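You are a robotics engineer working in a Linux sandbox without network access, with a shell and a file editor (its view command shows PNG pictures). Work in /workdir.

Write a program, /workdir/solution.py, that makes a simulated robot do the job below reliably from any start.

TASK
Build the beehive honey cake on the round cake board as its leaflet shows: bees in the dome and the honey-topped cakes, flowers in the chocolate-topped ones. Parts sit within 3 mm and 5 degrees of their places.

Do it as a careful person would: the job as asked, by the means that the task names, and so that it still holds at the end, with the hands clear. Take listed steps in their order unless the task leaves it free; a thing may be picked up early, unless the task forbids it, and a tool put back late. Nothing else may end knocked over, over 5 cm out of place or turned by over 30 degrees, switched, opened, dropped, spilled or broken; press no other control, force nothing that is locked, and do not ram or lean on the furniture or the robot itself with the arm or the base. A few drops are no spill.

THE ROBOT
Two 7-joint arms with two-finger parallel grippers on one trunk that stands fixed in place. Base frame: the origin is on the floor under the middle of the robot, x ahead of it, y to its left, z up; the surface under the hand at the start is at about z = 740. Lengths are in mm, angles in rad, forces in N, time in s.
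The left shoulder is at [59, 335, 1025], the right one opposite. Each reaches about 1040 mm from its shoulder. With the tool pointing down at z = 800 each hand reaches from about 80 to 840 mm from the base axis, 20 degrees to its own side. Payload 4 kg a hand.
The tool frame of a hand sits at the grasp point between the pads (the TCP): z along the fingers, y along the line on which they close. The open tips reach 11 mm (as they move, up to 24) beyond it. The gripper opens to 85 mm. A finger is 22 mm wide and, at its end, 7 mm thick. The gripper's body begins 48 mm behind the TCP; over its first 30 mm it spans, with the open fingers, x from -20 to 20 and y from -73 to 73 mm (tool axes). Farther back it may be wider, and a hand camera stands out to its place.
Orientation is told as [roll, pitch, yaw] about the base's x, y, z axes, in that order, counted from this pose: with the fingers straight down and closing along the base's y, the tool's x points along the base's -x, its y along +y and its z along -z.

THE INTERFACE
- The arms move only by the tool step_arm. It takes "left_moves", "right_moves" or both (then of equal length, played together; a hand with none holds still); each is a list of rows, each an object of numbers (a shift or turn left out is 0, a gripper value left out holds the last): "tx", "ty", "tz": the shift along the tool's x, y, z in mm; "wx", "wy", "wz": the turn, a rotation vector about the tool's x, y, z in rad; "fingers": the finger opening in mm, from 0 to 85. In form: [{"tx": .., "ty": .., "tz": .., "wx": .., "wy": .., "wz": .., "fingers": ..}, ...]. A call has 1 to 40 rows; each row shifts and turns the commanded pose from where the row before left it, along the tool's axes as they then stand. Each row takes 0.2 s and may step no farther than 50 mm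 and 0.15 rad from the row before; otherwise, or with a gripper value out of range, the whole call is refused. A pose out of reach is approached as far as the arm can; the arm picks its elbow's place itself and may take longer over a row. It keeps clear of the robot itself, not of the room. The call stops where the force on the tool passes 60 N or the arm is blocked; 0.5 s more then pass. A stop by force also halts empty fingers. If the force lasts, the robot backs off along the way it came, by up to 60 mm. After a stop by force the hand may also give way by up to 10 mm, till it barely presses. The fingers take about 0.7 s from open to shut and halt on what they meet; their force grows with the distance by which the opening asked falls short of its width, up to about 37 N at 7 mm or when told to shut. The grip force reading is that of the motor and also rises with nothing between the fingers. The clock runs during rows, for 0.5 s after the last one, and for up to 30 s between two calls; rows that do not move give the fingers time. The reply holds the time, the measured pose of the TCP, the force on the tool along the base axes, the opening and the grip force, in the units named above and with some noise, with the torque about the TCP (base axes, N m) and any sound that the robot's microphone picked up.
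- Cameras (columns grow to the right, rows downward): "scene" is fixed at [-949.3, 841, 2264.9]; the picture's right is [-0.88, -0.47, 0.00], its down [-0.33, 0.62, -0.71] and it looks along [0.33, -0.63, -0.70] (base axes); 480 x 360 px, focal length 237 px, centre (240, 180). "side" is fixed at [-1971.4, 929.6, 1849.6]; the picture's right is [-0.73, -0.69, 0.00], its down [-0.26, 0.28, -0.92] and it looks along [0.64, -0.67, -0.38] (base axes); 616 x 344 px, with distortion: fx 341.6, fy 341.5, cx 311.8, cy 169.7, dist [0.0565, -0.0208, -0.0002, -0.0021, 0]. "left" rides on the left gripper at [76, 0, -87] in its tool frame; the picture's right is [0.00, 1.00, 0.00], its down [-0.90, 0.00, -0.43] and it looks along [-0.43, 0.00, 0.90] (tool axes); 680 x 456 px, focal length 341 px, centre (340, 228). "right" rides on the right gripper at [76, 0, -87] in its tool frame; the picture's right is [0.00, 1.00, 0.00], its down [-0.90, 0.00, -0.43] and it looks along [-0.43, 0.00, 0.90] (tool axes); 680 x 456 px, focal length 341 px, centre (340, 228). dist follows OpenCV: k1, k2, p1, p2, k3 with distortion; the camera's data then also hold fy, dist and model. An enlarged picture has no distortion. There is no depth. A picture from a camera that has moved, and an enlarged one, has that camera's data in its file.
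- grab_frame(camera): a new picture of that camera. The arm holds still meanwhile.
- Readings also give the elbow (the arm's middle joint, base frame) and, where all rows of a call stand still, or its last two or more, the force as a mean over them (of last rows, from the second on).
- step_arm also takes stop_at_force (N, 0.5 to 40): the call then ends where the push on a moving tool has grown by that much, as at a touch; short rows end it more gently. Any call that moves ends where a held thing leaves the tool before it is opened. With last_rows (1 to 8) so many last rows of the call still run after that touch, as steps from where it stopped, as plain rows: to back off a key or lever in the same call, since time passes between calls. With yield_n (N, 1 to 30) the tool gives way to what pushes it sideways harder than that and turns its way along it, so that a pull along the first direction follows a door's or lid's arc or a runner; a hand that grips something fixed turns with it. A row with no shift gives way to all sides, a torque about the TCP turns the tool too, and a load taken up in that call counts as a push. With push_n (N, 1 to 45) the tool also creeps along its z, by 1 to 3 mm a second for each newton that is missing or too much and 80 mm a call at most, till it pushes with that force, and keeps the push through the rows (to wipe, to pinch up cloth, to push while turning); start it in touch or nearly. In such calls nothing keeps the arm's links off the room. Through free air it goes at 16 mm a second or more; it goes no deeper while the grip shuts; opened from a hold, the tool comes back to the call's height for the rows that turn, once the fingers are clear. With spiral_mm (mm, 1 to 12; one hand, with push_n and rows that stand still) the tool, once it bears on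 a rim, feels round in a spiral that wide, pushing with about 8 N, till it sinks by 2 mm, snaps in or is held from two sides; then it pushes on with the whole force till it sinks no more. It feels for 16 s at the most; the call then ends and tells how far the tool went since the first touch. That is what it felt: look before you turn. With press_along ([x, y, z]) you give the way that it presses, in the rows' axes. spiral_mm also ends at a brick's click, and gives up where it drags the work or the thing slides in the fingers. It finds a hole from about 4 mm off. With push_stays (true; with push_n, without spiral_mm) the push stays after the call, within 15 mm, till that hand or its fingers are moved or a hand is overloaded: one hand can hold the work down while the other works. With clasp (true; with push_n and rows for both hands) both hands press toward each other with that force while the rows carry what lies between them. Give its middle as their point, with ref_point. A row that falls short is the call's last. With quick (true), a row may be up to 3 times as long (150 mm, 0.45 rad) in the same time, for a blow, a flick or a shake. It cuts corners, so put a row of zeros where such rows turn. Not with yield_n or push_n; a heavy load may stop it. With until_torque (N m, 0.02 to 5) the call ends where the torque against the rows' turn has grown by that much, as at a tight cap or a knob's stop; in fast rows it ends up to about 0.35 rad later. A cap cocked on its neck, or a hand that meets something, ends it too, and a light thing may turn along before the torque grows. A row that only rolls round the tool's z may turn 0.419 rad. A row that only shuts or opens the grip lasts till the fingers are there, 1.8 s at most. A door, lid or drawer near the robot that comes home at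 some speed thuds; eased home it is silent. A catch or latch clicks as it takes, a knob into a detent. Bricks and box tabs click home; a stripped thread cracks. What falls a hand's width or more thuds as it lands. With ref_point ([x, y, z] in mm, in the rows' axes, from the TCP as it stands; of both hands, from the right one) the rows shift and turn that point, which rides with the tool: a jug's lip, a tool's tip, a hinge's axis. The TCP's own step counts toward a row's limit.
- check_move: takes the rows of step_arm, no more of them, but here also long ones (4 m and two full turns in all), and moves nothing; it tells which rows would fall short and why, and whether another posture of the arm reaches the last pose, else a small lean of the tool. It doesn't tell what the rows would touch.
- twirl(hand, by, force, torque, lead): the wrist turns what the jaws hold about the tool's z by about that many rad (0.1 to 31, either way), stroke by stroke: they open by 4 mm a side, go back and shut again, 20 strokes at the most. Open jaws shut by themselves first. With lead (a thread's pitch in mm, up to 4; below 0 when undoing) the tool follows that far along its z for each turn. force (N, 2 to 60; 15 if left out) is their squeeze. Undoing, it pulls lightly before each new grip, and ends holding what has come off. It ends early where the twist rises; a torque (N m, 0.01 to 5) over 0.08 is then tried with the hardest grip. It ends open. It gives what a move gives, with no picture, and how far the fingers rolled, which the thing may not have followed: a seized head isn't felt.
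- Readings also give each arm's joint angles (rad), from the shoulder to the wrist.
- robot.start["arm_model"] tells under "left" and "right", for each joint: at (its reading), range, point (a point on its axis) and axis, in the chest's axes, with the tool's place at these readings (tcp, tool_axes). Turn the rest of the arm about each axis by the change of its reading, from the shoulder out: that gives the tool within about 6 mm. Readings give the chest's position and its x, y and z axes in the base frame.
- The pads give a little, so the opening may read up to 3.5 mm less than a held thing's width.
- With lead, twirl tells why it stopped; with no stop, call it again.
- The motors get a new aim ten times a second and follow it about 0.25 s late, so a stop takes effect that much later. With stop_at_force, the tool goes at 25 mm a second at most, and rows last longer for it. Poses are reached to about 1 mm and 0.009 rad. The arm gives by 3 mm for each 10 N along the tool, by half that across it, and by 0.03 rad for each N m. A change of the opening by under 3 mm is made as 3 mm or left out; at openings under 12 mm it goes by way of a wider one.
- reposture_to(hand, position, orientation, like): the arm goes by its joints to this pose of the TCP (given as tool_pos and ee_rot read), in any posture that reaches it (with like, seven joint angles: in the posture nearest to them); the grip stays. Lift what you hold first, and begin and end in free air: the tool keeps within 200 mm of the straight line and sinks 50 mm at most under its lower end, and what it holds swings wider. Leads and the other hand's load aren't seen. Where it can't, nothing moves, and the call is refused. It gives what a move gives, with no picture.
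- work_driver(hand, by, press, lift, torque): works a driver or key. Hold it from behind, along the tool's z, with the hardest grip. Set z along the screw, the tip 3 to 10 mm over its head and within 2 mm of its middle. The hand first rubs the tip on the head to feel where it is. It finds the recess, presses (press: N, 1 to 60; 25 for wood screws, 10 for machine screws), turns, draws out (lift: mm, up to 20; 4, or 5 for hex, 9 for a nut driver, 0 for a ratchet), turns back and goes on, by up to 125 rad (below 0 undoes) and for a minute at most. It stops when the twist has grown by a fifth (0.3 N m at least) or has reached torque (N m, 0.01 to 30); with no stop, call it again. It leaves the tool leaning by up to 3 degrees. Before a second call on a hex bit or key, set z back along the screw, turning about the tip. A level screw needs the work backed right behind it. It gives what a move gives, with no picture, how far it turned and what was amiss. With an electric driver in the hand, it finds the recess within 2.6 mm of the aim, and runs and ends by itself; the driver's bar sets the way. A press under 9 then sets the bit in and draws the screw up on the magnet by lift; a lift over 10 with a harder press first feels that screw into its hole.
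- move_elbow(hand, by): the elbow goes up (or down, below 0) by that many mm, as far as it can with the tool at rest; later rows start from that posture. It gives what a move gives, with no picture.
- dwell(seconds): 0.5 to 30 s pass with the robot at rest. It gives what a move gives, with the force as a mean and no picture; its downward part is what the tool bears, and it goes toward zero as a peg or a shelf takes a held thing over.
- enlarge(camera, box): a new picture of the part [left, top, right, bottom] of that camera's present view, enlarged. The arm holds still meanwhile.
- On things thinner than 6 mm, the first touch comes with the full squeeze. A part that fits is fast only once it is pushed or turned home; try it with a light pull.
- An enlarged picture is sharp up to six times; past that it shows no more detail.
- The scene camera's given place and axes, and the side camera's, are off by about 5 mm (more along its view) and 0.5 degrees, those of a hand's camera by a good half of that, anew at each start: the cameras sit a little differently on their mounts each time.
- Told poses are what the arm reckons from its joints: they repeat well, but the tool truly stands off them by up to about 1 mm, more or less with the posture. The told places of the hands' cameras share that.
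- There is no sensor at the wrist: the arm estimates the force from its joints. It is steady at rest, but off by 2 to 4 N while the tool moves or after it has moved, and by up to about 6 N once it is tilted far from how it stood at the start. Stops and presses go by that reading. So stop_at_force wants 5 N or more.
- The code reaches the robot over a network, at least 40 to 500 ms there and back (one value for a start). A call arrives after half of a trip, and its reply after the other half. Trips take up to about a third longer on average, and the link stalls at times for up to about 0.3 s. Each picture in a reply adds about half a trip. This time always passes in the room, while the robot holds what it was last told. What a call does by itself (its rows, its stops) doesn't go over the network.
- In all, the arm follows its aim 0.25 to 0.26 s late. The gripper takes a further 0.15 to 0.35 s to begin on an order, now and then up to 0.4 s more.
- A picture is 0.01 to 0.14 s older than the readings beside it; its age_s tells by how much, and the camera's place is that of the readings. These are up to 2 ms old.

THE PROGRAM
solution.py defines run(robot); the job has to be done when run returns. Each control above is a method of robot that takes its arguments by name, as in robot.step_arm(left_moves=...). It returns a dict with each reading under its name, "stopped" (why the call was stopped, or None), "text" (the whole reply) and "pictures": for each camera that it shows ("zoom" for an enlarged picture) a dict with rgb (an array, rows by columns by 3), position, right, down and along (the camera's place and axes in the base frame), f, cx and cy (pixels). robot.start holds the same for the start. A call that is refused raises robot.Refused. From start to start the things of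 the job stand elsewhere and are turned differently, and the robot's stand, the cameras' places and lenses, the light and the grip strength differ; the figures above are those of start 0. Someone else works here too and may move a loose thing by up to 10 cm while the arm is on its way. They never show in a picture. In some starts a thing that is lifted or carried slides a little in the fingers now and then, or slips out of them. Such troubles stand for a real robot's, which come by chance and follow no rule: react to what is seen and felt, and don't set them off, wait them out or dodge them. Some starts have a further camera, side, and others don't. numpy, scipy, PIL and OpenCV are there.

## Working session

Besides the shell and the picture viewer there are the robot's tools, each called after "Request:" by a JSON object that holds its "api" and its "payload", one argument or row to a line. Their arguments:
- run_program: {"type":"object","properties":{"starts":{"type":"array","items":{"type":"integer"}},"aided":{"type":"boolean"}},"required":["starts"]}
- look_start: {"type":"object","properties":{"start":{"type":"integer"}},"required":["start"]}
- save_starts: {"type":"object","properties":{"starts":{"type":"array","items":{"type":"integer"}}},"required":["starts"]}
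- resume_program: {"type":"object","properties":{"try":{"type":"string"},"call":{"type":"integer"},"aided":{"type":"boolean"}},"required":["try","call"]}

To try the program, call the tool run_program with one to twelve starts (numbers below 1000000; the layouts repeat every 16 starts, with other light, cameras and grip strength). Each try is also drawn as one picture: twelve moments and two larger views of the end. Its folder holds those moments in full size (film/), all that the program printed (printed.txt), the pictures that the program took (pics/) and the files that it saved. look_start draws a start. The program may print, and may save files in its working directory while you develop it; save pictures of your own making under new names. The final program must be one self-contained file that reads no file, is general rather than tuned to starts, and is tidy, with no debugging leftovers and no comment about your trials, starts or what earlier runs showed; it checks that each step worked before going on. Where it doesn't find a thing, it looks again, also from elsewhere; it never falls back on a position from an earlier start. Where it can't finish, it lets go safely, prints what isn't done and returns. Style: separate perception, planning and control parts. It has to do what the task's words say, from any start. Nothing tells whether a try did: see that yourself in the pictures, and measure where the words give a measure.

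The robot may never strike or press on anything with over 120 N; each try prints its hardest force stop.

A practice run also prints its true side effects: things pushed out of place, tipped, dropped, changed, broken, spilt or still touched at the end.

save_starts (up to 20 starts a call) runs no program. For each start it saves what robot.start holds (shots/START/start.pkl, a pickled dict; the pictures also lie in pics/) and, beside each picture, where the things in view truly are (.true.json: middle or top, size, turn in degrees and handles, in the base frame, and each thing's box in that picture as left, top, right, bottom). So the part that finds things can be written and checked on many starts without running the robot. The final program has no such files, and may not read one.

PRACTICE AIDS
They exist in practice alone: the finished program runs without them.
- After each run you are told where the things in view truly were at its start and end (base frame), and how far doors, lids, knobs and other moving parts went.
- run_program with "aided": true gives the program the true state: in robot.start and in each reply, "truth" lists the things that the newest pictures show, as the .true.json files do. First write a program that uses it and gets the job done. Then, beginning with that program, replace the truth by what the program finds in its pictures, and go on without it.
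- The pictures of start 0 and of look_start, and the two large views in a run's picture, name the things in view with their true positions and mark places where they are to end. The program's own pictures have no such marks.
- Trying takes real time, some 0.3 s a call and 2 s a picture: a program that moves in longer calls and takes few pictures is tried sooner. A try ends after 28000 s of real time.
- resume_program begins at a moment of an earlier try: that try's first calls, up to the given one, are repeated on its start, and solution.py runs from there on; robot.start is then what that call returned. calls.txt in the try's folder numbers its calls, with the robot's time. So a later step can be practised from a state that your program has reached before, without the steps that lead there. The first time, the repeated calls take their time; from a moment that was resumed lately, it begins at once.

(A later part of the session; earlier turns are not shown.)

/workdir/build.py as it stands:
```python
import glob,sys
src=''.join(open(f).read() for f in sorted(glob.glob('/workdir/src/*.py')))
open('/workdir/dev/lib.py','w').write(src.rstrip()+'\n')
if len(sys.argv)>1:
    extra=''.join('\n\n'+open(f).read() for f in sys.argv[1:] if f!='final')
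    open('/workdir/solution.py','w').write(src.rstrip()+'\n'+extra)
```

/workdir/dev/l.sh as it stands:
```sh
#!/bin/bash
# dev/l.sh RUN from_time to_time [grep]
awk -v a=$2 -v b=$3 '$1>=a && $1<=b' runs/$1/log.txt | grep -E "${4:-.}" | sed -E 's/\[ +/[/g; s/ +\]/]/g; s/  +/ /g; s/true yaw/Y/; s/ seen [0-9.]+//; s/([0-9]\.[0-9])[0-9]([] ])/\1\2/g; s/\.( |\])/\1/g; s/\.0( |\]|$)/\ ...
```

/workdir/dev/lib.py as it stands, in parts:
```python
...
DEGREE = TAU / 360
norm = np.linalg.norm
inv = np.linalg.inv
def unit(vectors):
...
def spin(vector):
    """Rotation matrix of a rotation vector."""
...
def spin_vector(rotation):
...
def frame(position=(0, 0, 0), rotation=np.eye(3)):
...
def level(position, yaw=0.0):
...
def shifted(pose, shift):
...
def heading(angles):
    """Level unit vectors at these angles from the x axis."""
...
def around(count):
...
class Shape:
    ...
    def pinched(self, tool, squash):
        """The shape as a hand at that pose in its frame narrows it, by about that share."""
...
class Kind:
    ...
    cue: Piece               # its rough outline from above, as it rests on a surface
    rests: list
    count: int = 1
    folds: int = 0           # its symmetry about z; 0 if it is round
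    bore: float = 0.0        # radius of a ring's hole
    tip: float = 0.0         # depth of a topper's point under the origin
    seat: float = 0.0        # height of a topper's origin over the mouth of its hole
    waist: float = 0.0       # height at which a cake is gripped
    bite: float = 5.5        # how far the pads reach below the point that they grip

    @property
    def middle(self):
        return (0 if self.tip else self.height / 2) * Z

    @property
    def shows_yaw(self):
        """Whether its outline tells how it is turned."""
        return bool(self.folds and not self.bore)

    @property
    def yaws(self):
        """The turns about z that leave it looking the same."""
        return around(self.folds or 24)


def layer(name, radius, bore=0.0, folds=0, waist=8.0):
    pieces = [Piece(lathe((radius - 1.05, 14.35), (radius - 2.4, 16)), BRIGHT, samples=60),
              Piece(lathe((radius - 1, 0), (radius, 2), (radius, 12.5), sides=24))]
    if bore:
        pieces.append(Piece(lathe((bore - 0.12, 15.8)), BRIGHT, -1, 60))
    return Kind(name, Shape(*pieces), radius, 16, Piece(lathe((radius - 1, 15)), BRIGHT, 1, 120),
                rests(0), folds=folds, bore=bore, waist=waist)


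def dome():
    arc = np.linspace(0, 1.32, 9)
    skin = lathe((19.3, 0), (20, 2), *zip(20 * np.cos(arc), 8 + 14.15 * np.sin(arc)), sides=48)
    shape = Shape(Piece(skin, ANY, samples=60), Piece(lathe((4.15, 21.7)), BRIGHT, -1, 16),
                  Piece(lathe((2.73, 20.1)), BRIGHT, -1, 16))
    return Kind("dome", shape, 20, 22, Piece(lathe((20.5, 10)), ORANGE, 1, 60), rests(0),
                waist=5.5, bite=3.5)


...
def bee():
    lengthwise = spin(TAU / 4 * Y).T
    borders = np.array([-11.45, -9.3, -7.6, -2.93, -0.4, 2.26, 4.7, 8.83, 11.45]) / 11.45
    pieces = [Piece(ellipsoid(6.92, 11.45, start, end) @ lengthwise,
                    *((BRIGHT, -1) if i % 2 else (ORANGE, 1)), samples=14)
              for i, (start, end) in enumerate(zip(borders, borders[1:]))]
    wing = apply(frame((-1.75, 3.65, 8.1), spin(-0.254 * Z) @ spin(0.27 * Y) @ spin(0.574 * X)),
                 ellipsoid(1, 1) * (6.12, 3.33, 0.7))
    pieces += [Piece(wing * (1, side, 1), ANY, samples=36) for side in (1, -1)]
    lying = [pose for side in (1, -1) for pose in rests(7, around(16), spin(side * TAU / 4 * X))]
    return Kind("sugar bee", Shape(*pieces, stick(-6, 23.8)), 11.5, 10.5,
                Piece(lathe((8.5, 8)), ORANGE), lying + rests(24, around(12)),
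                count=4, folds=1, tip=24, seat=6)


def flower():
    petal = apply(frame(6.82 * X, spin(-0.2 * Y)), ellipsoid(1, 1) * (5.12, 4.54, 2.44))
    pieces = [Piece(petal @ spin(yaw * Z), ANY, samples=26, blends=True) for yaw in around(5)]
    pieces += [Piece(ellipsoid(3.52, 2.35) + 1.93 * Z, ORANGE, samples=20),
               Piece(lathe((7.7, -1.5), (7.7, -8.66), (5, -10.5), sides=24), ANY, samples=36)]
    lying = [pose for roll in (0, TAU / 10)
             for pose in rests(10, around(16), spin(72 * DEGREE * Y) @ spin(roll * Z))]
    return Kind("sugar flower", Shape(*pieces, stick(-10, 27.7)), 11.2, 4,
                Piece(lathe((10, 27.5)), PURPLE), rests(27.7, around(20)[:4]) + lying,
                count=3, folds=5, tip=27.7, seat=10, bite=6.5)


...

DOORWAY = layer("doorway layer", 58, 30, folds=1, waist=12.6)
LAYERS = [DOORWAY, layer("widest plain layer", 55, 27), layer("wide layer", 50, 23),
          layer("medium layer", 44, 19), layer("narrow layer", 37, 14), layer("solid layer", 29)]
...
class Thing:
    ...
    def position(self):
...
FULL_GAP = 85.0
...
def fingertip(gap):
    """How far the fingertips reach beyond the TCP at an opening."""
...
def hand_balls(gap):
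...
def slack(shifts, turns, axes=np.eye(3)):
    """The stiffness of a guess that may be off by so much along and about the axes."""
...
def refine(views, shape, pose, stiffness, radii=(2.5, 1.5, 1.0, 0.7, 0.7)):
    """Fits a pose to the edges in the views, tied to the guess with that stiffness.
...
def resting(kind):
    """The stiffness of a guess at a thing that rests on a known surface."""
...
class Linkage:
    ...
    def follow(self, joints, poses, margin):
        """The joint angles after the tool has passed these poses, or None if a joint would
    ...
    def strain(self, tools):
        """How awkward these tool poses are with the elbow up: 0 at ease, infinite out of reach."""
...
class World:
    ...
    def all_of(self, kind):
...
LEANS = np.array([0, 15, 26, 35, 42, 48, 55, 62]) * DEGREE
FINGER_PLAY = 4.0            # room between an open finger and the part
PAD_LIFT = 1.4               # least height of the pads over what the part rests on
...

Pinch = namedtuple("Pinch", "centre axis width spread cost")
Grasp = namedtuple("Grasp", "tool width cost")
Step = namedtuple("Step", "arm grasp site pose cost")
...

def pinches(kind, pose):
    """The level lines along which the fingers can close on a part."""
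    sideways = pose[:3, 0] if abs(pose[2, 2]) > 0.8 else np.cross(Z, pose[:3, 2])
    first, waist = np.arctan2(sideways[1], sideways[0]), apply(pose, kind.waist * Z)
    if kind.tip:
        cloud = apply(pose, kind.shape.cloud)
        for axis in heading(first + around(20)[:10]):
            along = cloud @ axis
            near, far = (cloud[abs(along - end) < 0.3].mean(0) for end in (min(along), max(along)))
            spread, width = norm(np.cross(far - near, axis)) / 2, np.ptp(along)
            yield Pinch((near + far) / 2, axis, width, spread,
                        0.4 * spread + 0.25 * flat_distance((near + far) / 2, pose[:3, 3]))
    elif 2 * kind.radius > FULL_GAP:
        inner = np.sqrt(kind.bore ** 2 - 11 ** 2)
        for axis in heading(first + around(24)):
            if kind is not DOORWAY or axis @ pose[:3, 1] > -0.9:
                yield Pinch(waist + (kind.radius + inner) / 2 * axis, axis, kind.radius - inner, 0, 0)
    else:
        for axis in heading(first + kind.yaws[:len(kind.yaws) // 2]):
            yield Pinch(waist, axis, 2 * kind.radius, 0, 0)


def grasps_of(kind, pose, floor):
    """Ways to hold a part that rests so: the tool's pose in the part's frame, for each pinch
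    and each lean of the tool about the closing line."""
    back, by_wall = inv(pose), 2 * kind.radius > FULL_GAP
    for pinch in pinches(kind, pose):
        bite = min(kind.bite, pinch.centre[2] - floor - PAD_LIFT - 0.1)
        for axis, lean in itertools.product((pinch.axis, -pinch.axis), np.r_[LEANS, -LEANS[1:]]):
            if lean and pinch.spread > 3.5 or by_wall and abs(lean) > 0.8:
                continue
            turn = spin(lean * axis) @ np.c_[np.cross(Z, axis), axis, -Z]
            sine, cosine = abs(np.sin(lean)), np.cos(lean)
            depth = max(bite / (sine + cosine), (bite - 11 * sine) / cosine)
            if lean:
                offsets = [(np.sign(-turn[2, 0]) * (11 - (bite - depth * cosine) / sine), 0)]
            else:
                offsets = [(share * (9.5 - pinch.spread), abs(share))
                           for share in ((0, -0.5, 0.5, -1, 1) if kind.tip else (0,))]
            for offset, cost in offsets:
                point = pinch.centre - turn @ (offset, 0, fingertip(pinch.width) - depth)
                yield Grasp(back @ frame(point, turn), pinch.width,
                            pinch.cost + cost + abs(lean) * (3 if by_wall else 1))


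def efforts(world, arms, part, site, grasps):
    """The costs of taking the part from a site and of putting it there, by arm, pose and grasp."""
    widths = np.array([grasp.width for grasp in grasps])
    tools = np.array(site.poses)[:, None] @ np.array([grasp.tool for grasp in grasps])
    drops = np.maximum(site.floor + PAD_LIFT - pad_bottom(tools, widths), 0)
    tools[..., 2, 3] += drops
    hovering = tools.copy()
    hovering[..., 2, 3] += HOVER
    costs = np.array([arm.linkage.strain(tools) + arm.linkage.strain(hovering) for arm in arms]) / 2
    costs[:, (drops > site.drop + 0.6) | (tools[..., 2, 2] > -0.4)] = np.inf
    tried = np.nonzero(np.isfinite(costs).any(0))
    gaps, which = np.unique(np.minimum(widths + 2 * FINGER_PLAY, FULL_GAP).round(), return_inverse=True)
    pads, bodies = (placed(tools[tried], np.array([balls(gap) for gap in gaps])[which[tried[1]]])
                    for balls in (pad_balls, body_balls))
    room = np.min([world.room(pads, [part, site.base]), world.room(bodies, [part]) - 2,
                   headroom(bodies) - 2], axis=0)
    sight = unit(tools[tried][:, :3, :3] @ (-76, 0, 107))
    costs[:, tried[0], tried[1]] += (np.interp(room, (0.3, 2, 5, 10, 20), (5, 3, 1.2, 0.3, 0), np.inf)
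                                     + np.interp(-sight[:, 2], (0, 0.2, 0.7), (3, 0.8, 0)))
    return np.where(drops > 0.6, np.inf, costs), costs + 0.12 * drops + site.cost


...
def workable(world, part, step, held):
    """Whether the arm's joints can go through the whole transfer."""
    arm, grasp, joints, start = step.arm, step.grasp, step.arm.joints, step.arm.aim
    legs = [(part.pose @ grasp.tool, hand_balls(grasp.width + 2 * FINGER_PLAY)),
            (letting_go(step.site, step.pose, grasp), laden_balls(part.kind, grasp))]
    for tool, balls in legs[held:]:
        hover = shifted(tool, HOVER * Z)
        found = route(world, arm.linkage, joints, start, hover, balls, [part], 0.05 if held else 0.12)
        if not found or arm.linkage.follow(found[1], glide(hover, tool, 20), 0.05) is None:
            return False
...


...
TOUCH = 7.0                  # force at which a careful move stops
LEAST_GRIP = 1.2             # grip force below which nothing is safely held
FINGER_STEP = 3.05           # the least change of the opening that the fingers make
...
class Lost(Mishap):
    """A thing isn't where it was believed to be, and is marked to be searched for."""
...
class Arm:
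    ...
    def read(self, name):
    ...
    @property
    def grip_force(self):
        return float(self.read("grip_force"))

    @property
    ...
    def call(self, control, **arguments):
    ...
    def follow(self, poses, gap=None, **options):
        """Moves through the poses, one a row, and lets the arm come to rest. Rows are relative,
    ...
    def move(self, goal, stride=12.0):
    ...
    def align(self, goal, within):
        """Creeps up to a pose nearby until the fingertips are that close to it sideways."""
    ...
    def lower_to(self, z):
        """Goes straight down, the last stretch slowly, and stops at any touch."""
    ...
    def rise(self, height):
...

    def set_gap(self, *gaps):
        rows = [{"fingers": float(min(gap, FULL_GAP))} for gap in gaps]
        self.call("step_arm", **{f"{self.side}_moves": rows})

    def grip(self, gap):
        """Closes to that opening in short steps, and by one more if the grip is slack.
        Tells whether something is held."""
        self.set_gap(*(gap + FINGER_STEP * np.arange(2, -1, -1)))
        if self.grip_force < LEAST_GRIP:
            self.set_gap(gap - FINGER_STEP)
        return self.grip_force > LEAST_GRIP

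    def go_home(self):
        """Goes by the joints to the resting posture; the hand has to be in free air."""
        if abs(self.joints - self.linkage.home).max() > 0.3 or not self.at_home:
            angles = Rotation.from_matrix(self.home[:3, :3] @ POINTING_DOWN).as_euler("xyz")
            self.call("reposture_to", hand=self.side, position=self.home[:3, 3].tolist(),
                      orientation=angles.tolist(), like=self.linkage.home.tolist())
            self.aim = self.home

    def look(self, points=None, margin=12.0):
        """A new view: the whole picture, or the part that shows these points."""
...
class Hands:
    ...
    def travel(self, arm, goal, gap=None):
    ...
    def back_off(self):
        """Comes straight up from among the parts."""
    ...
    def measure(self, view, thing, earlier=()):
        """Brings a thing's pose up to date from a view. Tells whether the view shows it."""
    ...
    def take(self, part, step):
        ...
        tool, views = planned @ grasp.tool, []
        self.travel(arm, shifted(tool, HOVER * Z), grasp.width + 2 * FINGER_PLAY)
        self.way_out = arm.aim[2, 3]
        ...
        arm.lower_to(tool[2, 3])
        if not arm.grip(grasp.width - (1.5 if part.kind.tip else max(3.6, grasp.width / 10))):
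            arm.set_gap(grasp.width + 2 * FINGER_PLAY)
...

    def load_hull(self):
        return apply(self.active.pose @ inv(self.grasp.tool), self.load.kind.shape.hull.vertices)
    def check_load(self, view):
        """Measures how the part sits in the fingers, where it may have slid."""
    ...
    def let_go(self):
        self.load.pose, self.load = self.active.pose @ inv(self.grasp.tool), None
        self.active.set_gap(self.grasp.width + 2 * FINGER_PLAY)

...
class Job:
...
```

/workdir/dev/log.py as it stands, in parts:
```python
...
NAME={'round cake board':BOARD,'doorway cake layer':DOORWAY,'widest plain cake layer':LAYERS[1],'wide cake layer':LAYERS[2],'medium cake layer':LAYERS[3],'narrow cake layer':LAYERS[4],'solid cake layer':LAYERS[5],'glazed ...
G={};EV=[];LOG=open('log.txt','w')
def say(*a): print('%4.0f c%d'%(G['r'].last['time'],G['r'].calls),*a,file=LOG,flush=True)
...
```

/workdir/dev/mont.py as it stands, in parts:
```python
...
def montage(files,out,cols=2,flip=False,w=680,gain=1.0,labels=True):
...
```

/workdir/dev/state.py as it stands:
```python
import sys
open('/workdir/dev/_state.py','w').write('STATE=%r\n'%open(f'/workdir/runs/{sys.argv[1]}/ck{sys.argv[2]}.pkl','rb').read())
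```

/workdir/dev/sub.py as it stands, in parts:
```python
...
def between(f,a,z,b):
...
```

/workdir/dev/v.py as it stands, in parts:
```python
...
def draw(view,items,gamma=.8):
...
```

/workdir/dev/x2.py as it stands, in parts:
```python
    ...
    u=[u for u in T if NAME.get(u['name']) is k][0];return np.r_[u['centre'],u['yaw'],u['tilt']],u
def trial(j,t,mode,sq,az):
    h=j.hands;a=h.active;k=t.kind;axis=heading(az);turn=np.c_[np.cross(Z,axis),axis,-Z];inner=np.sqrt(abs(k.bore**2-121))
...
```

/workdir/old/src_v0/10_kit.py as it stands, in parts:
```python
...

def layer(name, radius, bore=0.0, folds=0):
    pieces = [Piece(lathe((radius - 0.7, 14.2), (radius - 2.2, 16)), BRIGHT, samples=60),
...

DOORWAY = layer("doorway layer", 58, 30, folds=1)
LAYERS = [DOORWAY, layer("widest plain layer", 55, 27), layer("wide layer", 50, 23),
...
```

```bash
cd /workdir; cat > dev/x3.py <<'E'
def tru(k):
    T=G['r'].truth;T=T['things'] if isinstance(T,dict) else T
    u=[u for u in T if NAME.get(u['name']) is k][0];return np.r_[u['centre'],u['yaw'],u['tilt']],u
def geom(k,lean,D,link):
    up=np.arange(0,30,.25);P=[(x,u,7) for x in(-11,11) for u in up]+[(x,0,7) for x in np.arange(-11,11,.25)]
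    if link: P+=[(x,u+7,13) for x in(-9,9) for u in up]+[(x,7,13) for x in np.arange(-9,9,.25)]
    x,u,y=np.array(P).T;s,c=np.sin(lean),np.cos(lean);h=x*c+u*s;z=-x*s+u*c;m=z<z.min()+D
    cs=np.arange(-12,12,.25);half=(np.sqrt(np.maximum(k.bore**2-(h[m]-cs[:,None])**2,0))-y[m]).min(1)
    return 2*half.max(),cs[half.argmax()],z.min()
def trial(j,t,lean,D,link,sq):
    h=j.hands;a=j.hands.arms[1];k=t.kind;lean*=DEGREE;w,c,z0=geom(k,lean,D,link);op=geom(k,lean,D,1)[0]-8;gaps=w+sq-3.05*np.arange(2,-1,-1);gaps=gaps[gaps>op+2.9]
    def T(az,sg):
        axis=heading(az);turn=spin(sg*lean*axis)@np.c_[np.cross(Z,axis),axis,-Z];low=unit(turn[:,0]*(1,1,0))*np.sign(-turn[2,0])
        return frame(t.position-c*low+(16-D-z0)*Z-fingertip(w)*turn[:,2],turn)
    key=min(itertools.product(around(24),(1,-1)),key=lambda q:a.linkage.strain(T(*q))+a.linkage.strain(shifted(T(*q),50*Z))+5*(T(*q)[2,0]<0))
    if norm((inv(a.aim)@T(*key))[:3,3])>45 or norm(spin_vector(inv(a.aim)@T(*key)))>.5: h.travel(a,shifted(T(*key),40*Z),max(op,0))
    a.move(shifted(T(*key),22*Z));a.set_gap(max(op,0));v=a.look(t.hull);p0,u=tru(k);t.pose=level((*p0[:2],740));h.measure(v,t);t.pose=level((*t.position[:2],740))
    T=T(*key);a.align(shifted(T,22*Z),.8);out=''
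    try:
        a.lower_to(T[2,3]);a.set_gap(*gaps);out='%.1f/%.1f'%(a.gap,a.grip_force);a.rise(20);a.look();p1=tru(k)[0]-p0;out+=' up %s'%p1
        if p1[2]>10:
            A=a.aim;a.follow([shifted(A,d) for d in((-25,0,25),(-60,0,25),(-25,0,25),(0,0,0))]);a.look();out+=' shaken %s'%(tru(k)[0]-p0)
        a.lower_to(T[2,3]+.5)
    except Mishap as m: out+=' MISHAP '+str(m)[:60]
    try: a.set_gap(max(op,0));a.rise(22)
    except Mishap as m: out+=' RELEASE '+str(m)[:60];a.rise(22)
    v=a.look(t.hull);f=refine([v],k.shape.pinched(inv(t.pose)@a.pose,.01),t.pose,resting(k));say('X lean %.0f D%.1f L%d w%.1f sq%d'%(lean/DEGREE,D,link,w,sq),out,'end',tru(k)[0]-p0,'dent %.0f%% q%.0f'%(100*f.squash,100*f.quality))
def build(j):
    t=j.world.all_of(LAYERS[2])[0]
    for lean,D,link,sqs in((20,7,0,(0,2,4,6)),(20,11,1,(-2,0,2,4,6,8)),(15,6.8,0,(2,4,6)),(15,9.5,1,(2,4,6)),(26,13,1,(2,4,6)),(20,14,1,(0,2,4,6))):
        for sq in sqs: trial(j,t,lean,D,link,sq)
Job.build=build;Job.finish=lambda j:None
E
python3 dev/state.py 017_start0 102; python3 build.py dev/rec.py dev/_state.py dev/log.py dev/x3.py; python3 - <<'E'
from dev.lib import *
s=open('dev/x3.py').read();exec(s[s.index('def geom'):s.index('def trial')])
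for a in((20,7,0),(20,7,1),(20,11,1),(20,11,0),(15,9.5,1),(26,13,1),(20,14,1)): print(a,np.round(geom(LAYERS[2],a[0]*DEGREE,*a[1:]),1))
E
```

```text
(20, 7, 0) [26.6  2.  -3.8]
(20, 7, 1) [26.6  2.  -3.8]
(20, 11, 1) [18.3  6.  -3.8]
(20, 11, 0) [24.8  2.  -3.8]
(15, 9.5, 1) [18.6  5.5 -2.8]
(26, 13, 1) [17.6  6.5 -4.8]
(20, 14, 1) [15.7  3.5 -3.8]
```

Request:
{"api": "resume_program", "payload": {
  "try": "017_start0",
  "call": 102,
  "aided": true
}}

```text
start 0: the program ran to its end; ended at 666 s after 287 calls; force stops 0; side effects: none; picture: runs/021_start0/film.png
truly, at the start (base frame, mm): round cake board middle [653.0, 95.0, 753.0], turned -89.0 degrees; doorway cake layer middle [458.0, 364.0, 748.0], turned 85.0 degrees; widest plain cake layer middle [754.0, 300.0, 748.0], turned -91.0 degrees; wide cake layer middle [845.0, 448.0, 748.0], turned 9.0 degrees; medium cake layer middle [611.0, 476.0, 748.0], turned 119.0 degrees; solid cake layer middle [865.0, -184.0, 748.0], turned -74.0 degrees; glazed cake dome middle [718.0, -277.0, 751.0], turned -153.0 degrees; honey-topped comb cake middle [614.0, -96.0, 756.0], turned 132.0 degrees; chocolate-topped comb cake middle [762.0, -102.0, 756.0], turned 165.0 degrees; honey-topped comb cake middle [949.0, -159.0, 756.0], turned 13.0 degrees; chocolate-topped comb cake middle [405.0, -113.0, 756.0], turned 88.0 degrees; honey-topped comb cake middle [335.0, -245.0, 756.0], turned -17.0 degrees; chocolate-topped comb cake middle [623.0, -249.0, 756.0], turned -124.0 degrees; sugar bee middle [682.0, -129.0, 747.0], turned -154.0 degrees; sugar flower middle [617.0, -425.0, 756.0], turned -166.0 degrees; sugar bee middle [632.0, -383.0, 747.0], turned -91.0 degrees
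truly, at the end (base frame, mm): round cake board middle [653.0, 95.0, 753.0], turned -89.0 degrees; doorway cake layer middle [653.0, 96.0, 768.0], turned -90.0 degrees; widest plain cake layer middle [754.0, 300.0, 748.0], turned -91.0 degrees; wide cake layer middle [838.0, 446.0, 748.0], turned 15.0 degrees; medium cake layer middle [611.0, 476.0, 748.0], turned 119.0 degrees; narrow cake layer middle [788.0, -430.0, 748.0], turned 140.0 degrees; solid cake layer middle [865.0, -184.0, 748.0], turned -74.0 degrees; honey-topped comb cake middle [614.0, -96.0, 756.0], turned 132.0 degrees; chocolate-topped comb cake middle [762.0, -102.0, 756.0], turned 165.0 degrees; honey-topped comb cake middle [949.0, -159.0, 756.0], turned 13.0 degrees; chocolate-topped comb cake middle [405.0, -113.0, 756.0], turned 88.0 degrees; honey-topped comb cake middle [335.0, -245.0, 756.0], turned -17.0 degrees; chocolate-topped comb cake middle [623.0, -249.0, 756.0], turned -124.0 degrees; sugar bee middle [632.0, -383.0, 747.0], turned -91.0 degrees; sugar flower middle [467.0, -95.0, 756.0], turned -105.0 degrees; window gable cookie middle [765.0, 585.0, 795.0], turned -90.0 degrees
```

```bash
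cd /workdir; dev/l.sh 021_start0 0 9999 ' X |Trace|Error' | cut -d' ' -f4-
```

```text
X lean 20 D7 L0 w26.6 sq0 26.9/0.2 up [0 0 0 0 0] end [0 0 0 0 0] dent 0% q100
X lean 20 D7 L0 w26.6 sq2 28.5/0 up [-1 0 0 0 0] end [-1 0 0 0 0] dent 0% q100
X lean 20 D7 L0 w26.6 sq4 30.4/0 up [-2 -1 18 2 1] shaken [-2 -1 17 2 1] end [-1 -1 0 2 0] dent 0% q100
X lean 20 D7 L0 w26.6 sq6 32.3/0.1 up [-2 0 18 2 0] shaken [-3 -1 19 2 0] end [-2 0 0 2 0] dent 0% q100
X lean 20 D11 L1 w18.3 sq-2 16.0/0.1 up [0 0 0 0 0] end [0 0 0 0 0] dent 0% q100
X lean 20 D11 L1 w18.3 sq0 17.9/0 up [0 0 0 0 0] end [0 0 0 0 0] dent 0% q100
X lean 20 D11 L1 w18.3 sq2 20.0/0 up [0 0 0 0 0] end [0 0 0 0 0] dent 0% q100
X lean 20 D11 L1 w18.3 sq4 21.6/0 up [0 0 0 1 0] end [0 0 0 1 0] dent 0% q100
X lean 20 D11 L1 w18.3 sq6 23.7/0 up [-1 0 0 0 0] end [0 0 0 0 0] dent 0% q100
X lean 20 D11 L1 w18.3 sq8 26.4/0 up [-2 -1 0 0 0] end [-1 -1 0 0 0] dent 0% q100
X lean 15 D6.8 L0 w25.7 sq2 27.5/0.1 up [-1 0 0 0 0] end [-1 0 0 0 0] dent 0% q100
X lean 15 D6.8 L0 w25.7 sq4 29.1/0.1 up [-1 0 0 0 0] end [-1 -1 0 0 0] dent 0% q100
X lean 15 D6.8 L0 w25.7 sq6 30.7/0 up [-2 0 19 1 0] shaken [-1 0 19 1 0] end [-2 0 0 1 0] dent 0% q100
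X lean 15 D9.5 L1 w18.6 sq2 20.3/0 up [1 -1 0 0 0] end [1 0 0 0 0] dent 0% q100
X lean 15 D9.5 L1 w18.6 sq4 22.1/0.1 up [0 0 0 -1 0] MISHAP stopped in row 9 (left hand): the force on the tool changed end [1 0 0 -1 0] dent 0% q100
X lean 15 D9.5 L1 w18.6 sq6 24.0/0.1 up [1 0 0 0 0] end [1 0 0 0 0] dent 0% q100
X lean 26 D13 L1 w17.6 sq2 18.9/0 up [0 1 20 0 0] shaken [-1 1 19 0 0] end [0 0 0 0 0] dent 0% q100
X lean 26 D13 L1 w17.6 sq4 21.1/0.1 up [-1 0 19 1 0] shaken [0 0 19 1 0] end [0 1 0 1 0] dent 0% q100
X lean 26 D13 L1 w17.6 sq6 23.2/0 up [0 -1 19 0 0] shaken [0 -1 19 0 0] end [0 0 0 0 0] dent 0% q100
X lean 20 D14 L1 w15.7 sq0 15.2/0.1 up [0 0 0 0 0] end [0 0 0 0 0] dent 0% q100
X lean 20 D14 L1 w15.7 sq2 16.8/0.1 up [-1 0 20 0 0] shaken [-1 0 20 0 0] end [-1 0 0 0 0] dent 0% q100
X lean 20 D14 L1 w15.7 sq4 19.2/0.1 up [0 -1 20 0 0] shaken [-1 -1 20 0 0] end [0 -1 0 0 0] dent 0% q100
X lean 20 D14 L1 w15.7 sq6 21.6/0 up [0 1 20 0 0] shaken [0 0 20 0 0] end [0 1 0 0 0] dent 0% q100
```

```bash
cd /workdir; dev/l.sh 021_start0 0 9999 'lowered' | cut -d' ' -f5-11 | awk 'NR%2==1' | head -8; dev/l.sh 021_start0 0 9999 'MISHAP' | head -1; grep -h ' X ' runs/019_start0/log.txt | grep ' in ' | cut -d' ' -f4- | sed -E 's/\[ +/[/g; s/  +/ /g; s/\.( |\])/\1/g' | cut -c1-120 | head -30; python3 - <<'E'
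from dev.ev import *
R=Run('021_start0');n=len(glob.glob('runs/021_start0/p*.pkl'))
ims=[draw(R[i],[]) for i in (9,n-7)]
montage(ims,'view/a.png',cols=2,w=600)
E
```

```text
off [0.1 -0.4 -0] F [-1.4 5.2
off [-0.1 0 0.4] F [-2.8 3.2
off [0.1 -0.2 -0.3] F [-1.5 2.6
off [-0.1 -0 -0] F [-1.4 2.8
off [-0.1 -0.5 -0.7] F [-1.7 0.9
off [-0.1 0 -0.1] F [-3.8 1.7
off [-0.2 0.1 -0.1] F [-0.5 2.6
off [0.2 0.3 0.3] F [-2.7 2.2
 490 c179 MISHAP stopped in row 9 (left hand): the force on the tool changed by as much as was asked; the commanded pose now lies on the row's line, as far along as the tool got
X widest in -1.5 33.6/0.1 33.6/0.1 33.6/0.0 up 33.6/0.1 [0 0 0 0 0] end [0 0 0 0 0] dent 0% q100
X widest in -0.5 35.2/0.0 35.2/0.0 35.2/0.0 up 35.2/0.0 [0 0 0 1 0] end [0 0 0 1 0] dent 0% q100
X widest in 0.5 35.5/0.1 35.5/0.1 35.5/0.0 up 35.5/0.0 [0 0 18 0 0] end [0 0 0 0 0] dent 0% q100
X widest in 6 41.3/0.1 41.3/0.0 41.3/0.1 up 41.3/0.1 [0 0 20 0 0] end [0 -1 0 0 0] dent 0% q100
X widest in 8 44.0/0.1 44.0/0.0 44.0/0.0 up 44.0/0.2 [0 0 20 0 0] end [0 0 0 0 0] dent 0% q100
X medium in -1.5 15.7/0.0 15.7/0.1 15.7/0.0 up 15.7/0.0 [0 0 0 0 0] end [0 0 0 0 0] dent 0% q100
X medium in -0.5 16.3/0.1 16.3/0.0 16.3/0.0 up 16.8/0.1 [-1 0 0 -1 0] end [0 0 0 0 0] dent 0% q100
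X medium in 0.5 17.3/0.0 17.3/0.1 17.3/0.0 up 17.3/0.1 [0 0 20 -1 0] end [0 0 0 -1 0] dent 1% q100
X medium in 6 23.2/0.1 23.2/0.2 23.2/0.1 up 23.2/0.1 [0 0 20 0 0] end [0 -1 0 1 0] dent 0% q100
X medium in 8 25.6/0.2 25.6/0.1 25.6/0.1 up 25.6/0.0 [0 0 19 -1 0] end [0 0 0 0 0] dent 0% q100
```

View /workdir/view/a.png

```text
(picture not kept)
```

```bash
cd /workdir; cp -r src bak/src_c; python3 - <<'E'
from dev.sub import *
# ---- A: inside grip
sub('10','''    @property
    def shows_yaw(self):''','''    @property
    def held_inside(self):
        """Whether it is a ring too wide for the fingers to span."""
        return self.radius > 40

    @property
    def shows_yaw(self):''')
sub('10','def layer(name, radius, bore=0.0, folds=0, waist=8.0):','def layer(name, radius, bore=0.0, folds=0):')
sub('10','bore=bore, waist=waist)','bore=bore, waist=8)')
sub('10','folds=1, waist=12.6)','folds=1)')
sub('34','''Pinch = namedtuple("Pinch", "centre axis width spread cost")
Grasp = namedtuple("Grasp", "tool width cost")''','''# Holds inside a ring: the tool's lean, where its tip is (off the ring's axis, over its foot), and
# where a finger's back meets the wall (off the closing line, behind the finger's face).
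RING_HOLDS = [(0, (0, 9.5), (11, 7)), (20, (3.5, 5.8), (8, 13)), (26, (6.5, 7.8), (8, 13)),
              (35, (9, 8.8), (6, 13))]

Pinch = namedtuple("Pinch", "centre axis width spread cost")
Grasp = namedtuple("Grasp", "tool width loose tight cost")    # openings: in touch, clear, holding''')
between('34','    elif 2 * kind.radius > FULL_GAP:\n','    else:\n        for axis in heading(first + kind.yaws','')
between('34','def grasps_of(','def efforts(','''def inner_grasps(kind):
    """Ways to hold a ring with the backs of the fingers against the wall of its hole."""
    for axis, (lean, (ahead, up), (aside, behind)) in itertools.product(heading(around(24)), RING_HOLDS):
        if kind is DOORWAY and abs(axis[1]) > 0.72:
            continue
        width = 2 * (np.sqrt(kind.bore ** 2 - aside ** 2) - behind)
        for signed in {lean, -lean}:
            turn = closing_along(axis, signed * DEGREE)
            tip = ahead * unit(turn[:, 2] * (1, 1, 0)) + up * Z
            yield Grasp(frame(tip - fingertip(width) * turn[:, 2], turn), width,
                        max(width - 2 * FINGER_PLAY - 1, 0), width + 4, lean / 20)


def outer_grasps(kind, pose, floor):
    """Ways to hold a part between the fingers, for each pinch and each lean of the tool."""
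    back = inv(pose)
    for pinch in pinches(kind, pose):
        bite = min(kind.bite, pinch.centre[2] - floor - PAD_LIFT - 0.1)
        gaps = pinch.width + np.array([0, 2 * FINGER_PLAY, -kind.squeeze])
        for axis, lean in itertools.product((pinch.axis, -pinch.axis), np.r_[LEANS, -LEANS[1:]]):
            if lean and pinch.spread > 3.5:
                continue
            turn, sine, cosine = closing_along(axis, lean), abs(np.sin(lean)), np.cos(lean)
            depth = max(bite / (sine + cosine), (bite - 11 * sine) / cosine)
            if lean:
                offsets = [(np.sign(-turn[2, 0]) * (11 - (bite - depth * cosine) / sine), 0)]
            else:
                offsets = [(share * (9.5 - pinch.spread), abs(share))
                           for share in ((0, -0.5, 0.5, -1, 1) if kind.tip else (0,))]
            for offset, cost in offsets:
                point = pinch.centre - turn @ (offset, 0, fingertip(pinch.width) - depth)
                yield Grasp(back @ frame(point, turn), *gaps, pinch.cost + cost + abs(lean))


def grasps_of(kind, pose, floor):
    """Ways to hold a part that rests so, with the tool's pose in the part's frame."""
    return inner_grasps(kind) if kind.held_inside else outer_grasps(kind, pose, floor)


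''')
sub('34','def pinches(kind, pose):','''def closing_along(axis, lean):
    """The rotation of a tool that closes along a level axis and leans about it."""
    return spin(lean * axis) @ np.c_[np.cross(Z, axis), axis, -Z]


def pinches(kind, pose):''')
sub('34','np.unique(np.minimum(widths + 2 * FINGER_PLAY, FULL_GAP).round(), return_inverse=True)','np.unique([round(grasp.loose) for grasp in grasps], return_inverse=True)')
sub('34','hand_balls(grasp.width + 2 * FINGER_PLAY)','hand_balls(grasp.loose)')
sub('10','''    bite: float = 5.5        # how far the pads reach below the point that they grip
''','''    bite: float = 5.5        # how far the pads reach below the point that they grip
    squeeze: float = 4.3     # how far the opening asked falls short of its width
''')
sub('10','waist=5.5, bite=3.5)','waist=5.5, bite=3.5, squeeze=4)')
sub('10','count=4, folds=1, tip=24, seat=6)','count=4, folds=1, tip=24, seat=6, squeeze=1.5)')
sub('10','seat=10, bite=6.5)','seat=10, bite=6.5, squeeze=1.5)')
# ---- C
between('40','    def set_gap(self','    def go_home','''    def set_gap(self, *gaps):
        """Goes through these openings, and to the last one again if the call is cut short."""
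        rows = [{"fingers": float(np.clip(gap, 0, FULL_GAP))} for gap in gaps]
        for asked in (rows, rows[-1:]):
            with suppress(Mishap):
                return self.call("step_arm", **{f"{self.side}_moves": asked})

    def ease_gap(self, gap):
        """Goes to an opening in short steps, so that the fingers meet a part gently."""
        self.set_gap(*(gap + np.sign(self.gap - gap) * FINGER_STEP * np.arange(2, -1, -1)))

    def pinch(self, gap):
        """Closes to that opening, and by one more step if the grip is slack.
        Tells whether something is held."""
        self.ease_gap(gap)
        if not self.pinching:
            self.set_gap(gap - FINGER_STEP)
        return self.pinching

''')
sub('40','''    def grip_force(self):
        return float(self.read("grip_force"))
''','''    def pinching(self):
        return self.read("grip_force") > LEAST_GRIP
''')
sub('40','LEAST_GRIP = 1.2             # grip force below which nothing is safely held','LEAST_GRIP = 0.6             # grip force below which nothing is between the fingers')
sub('44','HOVER * Z), grasp.width + 2 * FINGER_PLAY)','HOVER * Z), grasp.loose)')
between('44','        if not arm.grip(','    def load_hull','''        if part.kind.held_inside:
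            arm.ease_gap(grasp.tight)
        elif not arm.pinch(grasp.tight):
            arm.set_gap(grasp.loose)
            raise Lost(part)
        held = inv(arm.pose) @ part.pose
        held[1, 3] = (inv(tool) @ part.pose)[1, 3]
        self.load, self.grasp = part, grasp._replace(tool=inv(held))
        part.base, part.studied = None, False
        self.back_off()
        if part.kind.held_inside:
            self.check_load(arm.look(self.load_hull()))

''')
sub('44','self.active.set_gap(self.grasp.width + 2 * FINGER_PLAY)','self.active.set_gap(self.grasp.loose)')
E
python3 -m dev.g 2>&1 | tail -30; cat dev/g.py | head -20; sed -n 1,60p dev/v.py; grep -n "def truth_of" -A8 dev/ba.py
```

```text
# grip statistics from logs
import sys,re,collections
for run in sys.argv[1:]:
    D=collections.defaultdict(list);L=open(f'runs/{run}/log.txt').read().split('\n')
    for i,l in enumerate(L):
        m=re.search(r'PLAN (.*?) \[.* w([\d.]+) (lean \d+|HELD)',l)
        if m: k,w,ln=m[1][:9],float(m[2]),m[3]
        m=re.search(r'gap asked ([\d.]+) is ([\d.]+) force ([\d.]+)',l)
        if m and float(m[1])<w: D[k].append('%+.1f/%.0f%s'%(float(m[2])-float(m[1]),float(m[3]),'!' if 'left the tool' in L[i+1] else ''))
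    print(run)
    for k,v in D.items(): print(' ',k,*v[:28])
import pickle,json,time,glob,sys,os
from dev.lib import *
import dev.lib as lib
from dev.mont import montage
np.set_printoptions(precision=2,suppress=True,linewidth=170)
def ld(n,run):
    d=pickle.load(open(f'/workdir/runs/{run}/{n if isinstance(n,str) else "p%03d"%n}.pkl','rb'))
    if 'png' in d['pic']: d['pic']['rgb']=cv2.imdecode(d['pic']['png'],1)
    return d
def toolpose(r,h): return frame(r[h+'_tool_pos'],Rotation.from_euler('xyz',r[h+'_ee_rot']).as_matrix()@np.diag([-1.,1,-1]))
class Run:
    def __init__(s,run):
        s.run=run;s.n=len(glob.glob(f'/workdir/runs/{run}/p[0-9]*.pkl'));s.cam={}
        for i in(0,1):
            d=ld(i,run);s.cam[d['side']]=Camera(d['pic'],toolpose(d['r'],d['side']))
        f=f'/workdir/runs/{run}/mounts.pkl'
        if os.path.exists(f):
            s.told={h:c.mount for h,c in s.cam.items()}
            for h,m in pickle.load(open(f,'rb')).items(): s.cam[h].mount=m
    def __getitem__(s,i):
        d=ld(i,s.run);h=d['side'];v=View(d['pic'],s.cam[h],toolpose(d['r'],h),d['r'][h+'_finger_gap']);v.side=h;v.i=i
        t=d['truth'] or [];v.truth=t['things'] if isinstance(t,dict) else t;return v
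def draw(view,items,gamma=.8):
    im=np.ascontiguousarray((255*np.clip(view.rgb[...,::-1]/255,0,1)**gamma).astype(np.uint8))
    cs,_=cv2.findContours(view.clear.astype(np.uint8),cv2.RETR_LIST,cv2.CHAIN_APPROX_NONE);cv2.drawContours(im,cs,-1,(120,60,60),1)
    for it in items:
        shape,pose=it[:2]
        _,px,n,t,_=view.trace(shape,pose)
        for p,k in zip(px,t): cv2.circle(im,(int(p[0]*8),int(p[1]*8)),12 if view.focal>400 else 5,[(255,0,0),(255,0,255),(0,200,0),(0,255,255),(0,0,255)][k],-1,cv2.LINE_AA,3)
        if len(it)>2 and len(px): cv2.putText(im,it[2],tuple(np.clip(px.min(0).astype(int),12,600).tolist()),0,.5,(0,255,0),1,cv2.LINE_AA)
    if hasattr(view,'i'): cv2.putText(im,str(view.i),(5,445),0,1,(0,255,0),2)
    return im
def fs(f): return '%s yaw %.1f tilt %.1f q %.2f seen %.2f'%(f.pose[:3,3],np.degrees(yaw_of(f.pose)),np.degrees(tilt_of(f.pose)),f.quality,f.seen)
M0=frame((76,0,-87),np.array([[0,1,0],[-.9021,0,-.4315],[-.4315,0,.9021]]).T)
def oldview(n,run,h='right',gap=85.,_c={}):
    if not _c: _c.update(Run('008_start0').cam)
    d=ld(n,run);p=d['pic'];T=frame(p['position'],Rotation.from_matrix(np.c_[p['right'],p['down'],p['along']]).as_matrix())@inv(M0)
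    return View(p,_c[h],shifted(T,[0,1.8,.7] if h=='right' else [0,1.3,1]),d.get('gap',gap))
4:def truth_of(v,k,p):
5-    c=[u for u in v.truth if NAME.get(u['name']) is k]
6-    return min(c,key=lambda u:norm(u['centre']-p[:3,3])) if c else None
7-def samples(runs,kind,held=True):
8-    for run in runs:
9-        R=Run(run)
10-        for e in events(run):
11-            if e['fit'] is None: continue
12-            if e['ev']=='track' and e['i'] is not None and KINDS[e['things'][e['i']][0]] is kind:
```

```bash
cd /workdir; python3 -m dev.g 017_start0 017_start10 017_start11; grep -h "gap asked" runs/017_start11/log.txt | awk '$8+0>0 || 1' | awk '{print $5"/"$7"/"$9}' | tr '\n' ' '; diff -rq src bak/src_c
```

```text
017_start0
  doorway l +1.5/6
  widest pl +0.2/12! +1.3/6 +0.5/4 +1.3/6 +0.8/6 +1.3/7 +1.3/6 +0.8/4 -1.4/30! +0.8/5 +0.8/5 +0.5/4 +1.3/6 +0.8/13! +0.8/4 +0.5/10! +0.5/4 +0.5/4 +0.5/3 +0.8/3 +0.8/4 +1.3/3!
  medium la +1.5/7
017_start10
  doorway l +1.1/4
  widest pl +1.2/7
  wide laye +1.4/5
  medium la +1.1/6
  narrow la -3.7/20!
  solid lay -0.1/3
  dome +0.9/3
  honey-top +0.4/3 +0.4/4 +0.1/4 +0.7/4 +0.1/3 +0.1/4 +0.1/3 +0.4/3 +0.7/3 +0.1/4 +0.1/4 +0.1/3 +0.4/2 +0.4/2 +0.4/2 +0.4/4 +0.1/3 -2.1/7! +0.4/1 +0.7/2 +0.1/4 +0.1/3 +0.4/2 +0.1/3 +0.4/2 -0.5/3 +0.1/3 +0.4/2
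  chocolate +0.7/3 +0.1/3 +0.1/3
  sugar bee +1.7/15 +1.5/4 +1.6/3 +1.7/14 +2.0/7 +1.5/3 +1.6/5
  sugar flo +1.6/3 +1.6/3 +0.6/0 +2.4/8 +1.3/6 +0.6/0 +2.4/8
017_start11
  doorway l +1.9/6
  widest pl +1.7/5 +1.7/6
  wide laye +1.4/5
  medium la +1.8/7
  narrow la -0.2/3
  solid lay +0.6/2
  dome +0.4/2
  honey-top +0.4/3 +0.4/3 +0.4/4
  chocolate +1.1/3 +0.4/4 +0.4/4 +0.4/3
  sugar bee +1.6/4 +1.4/4 +1.6/4 +1.4/3 +1.5/4 +1.8/3 +1.6/4 +1.9/15
  sugar flo +1.7/3 +1.3/4 +1.3/4
26.5/28.4/6.2 38.1/37.9/0.1 26.7/28.4/4.8 38.3/38.4/0.0 26.7/28.4/5.5 38.3/38.4/0.1 26.2/27.6/4.9 37.8/37.7/0.1 24.9/26.7/6.7 36.5/36.8/0.1 66.6/66.4/3.0 82.0/82.0/0.0 52.2/52.8/2.5 66.0/66.4/0.1 36.0/36.4/2.2 48.0/48.0/0.2 39.6/40.0/3.4 52.0/52.8/0.1 39.6/40.0/3.2 52.0/52.8/0.1 39.6/40.0/4.2 52.0/52.8/0.1 39.6/40.7/3.0 52.0/52.4/0.1 39.6/40.0/3.9 52.0/51.9/0.1 39.6/40.0/4.3 52.0/51.7/0.0 39.6/40.0/3.2 52.0/52.4/0.1 21.2/22.8/3.6 30.7/30.4/0.1 21.4/22.8/3.8 30.9/30.4/0.1 21.2/22.8/3.8 30.7/30.4/0.0 21.4/22.8/3.0 30.9/31.6/0.0 21.3/22.8/4.0 30.8/30.4/0.1 12.2/14.0/3.2 21.7/21.6/0.0 21.2/22.8/3.7 30.7/30.8/0.1 12.1/14.0/15.3 21.6/21.6/0.0 20.7/22.4/3.3 30.2/30.4/0.1 20.7/22.0/4.2 30.2/30.4/0.0 20.7/22.0/3.6 30.2/30.4/0.1 Files src/10_kit.py and bak/src_c/10_kit.py differ
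Files src/34_steps.py and bak/src_c/34_steps.py differ
Files src/40_control.py and bak/src_c/40_control.py differ
Files src/44_hands.py and bak/src_c/44_hands.py differ
```

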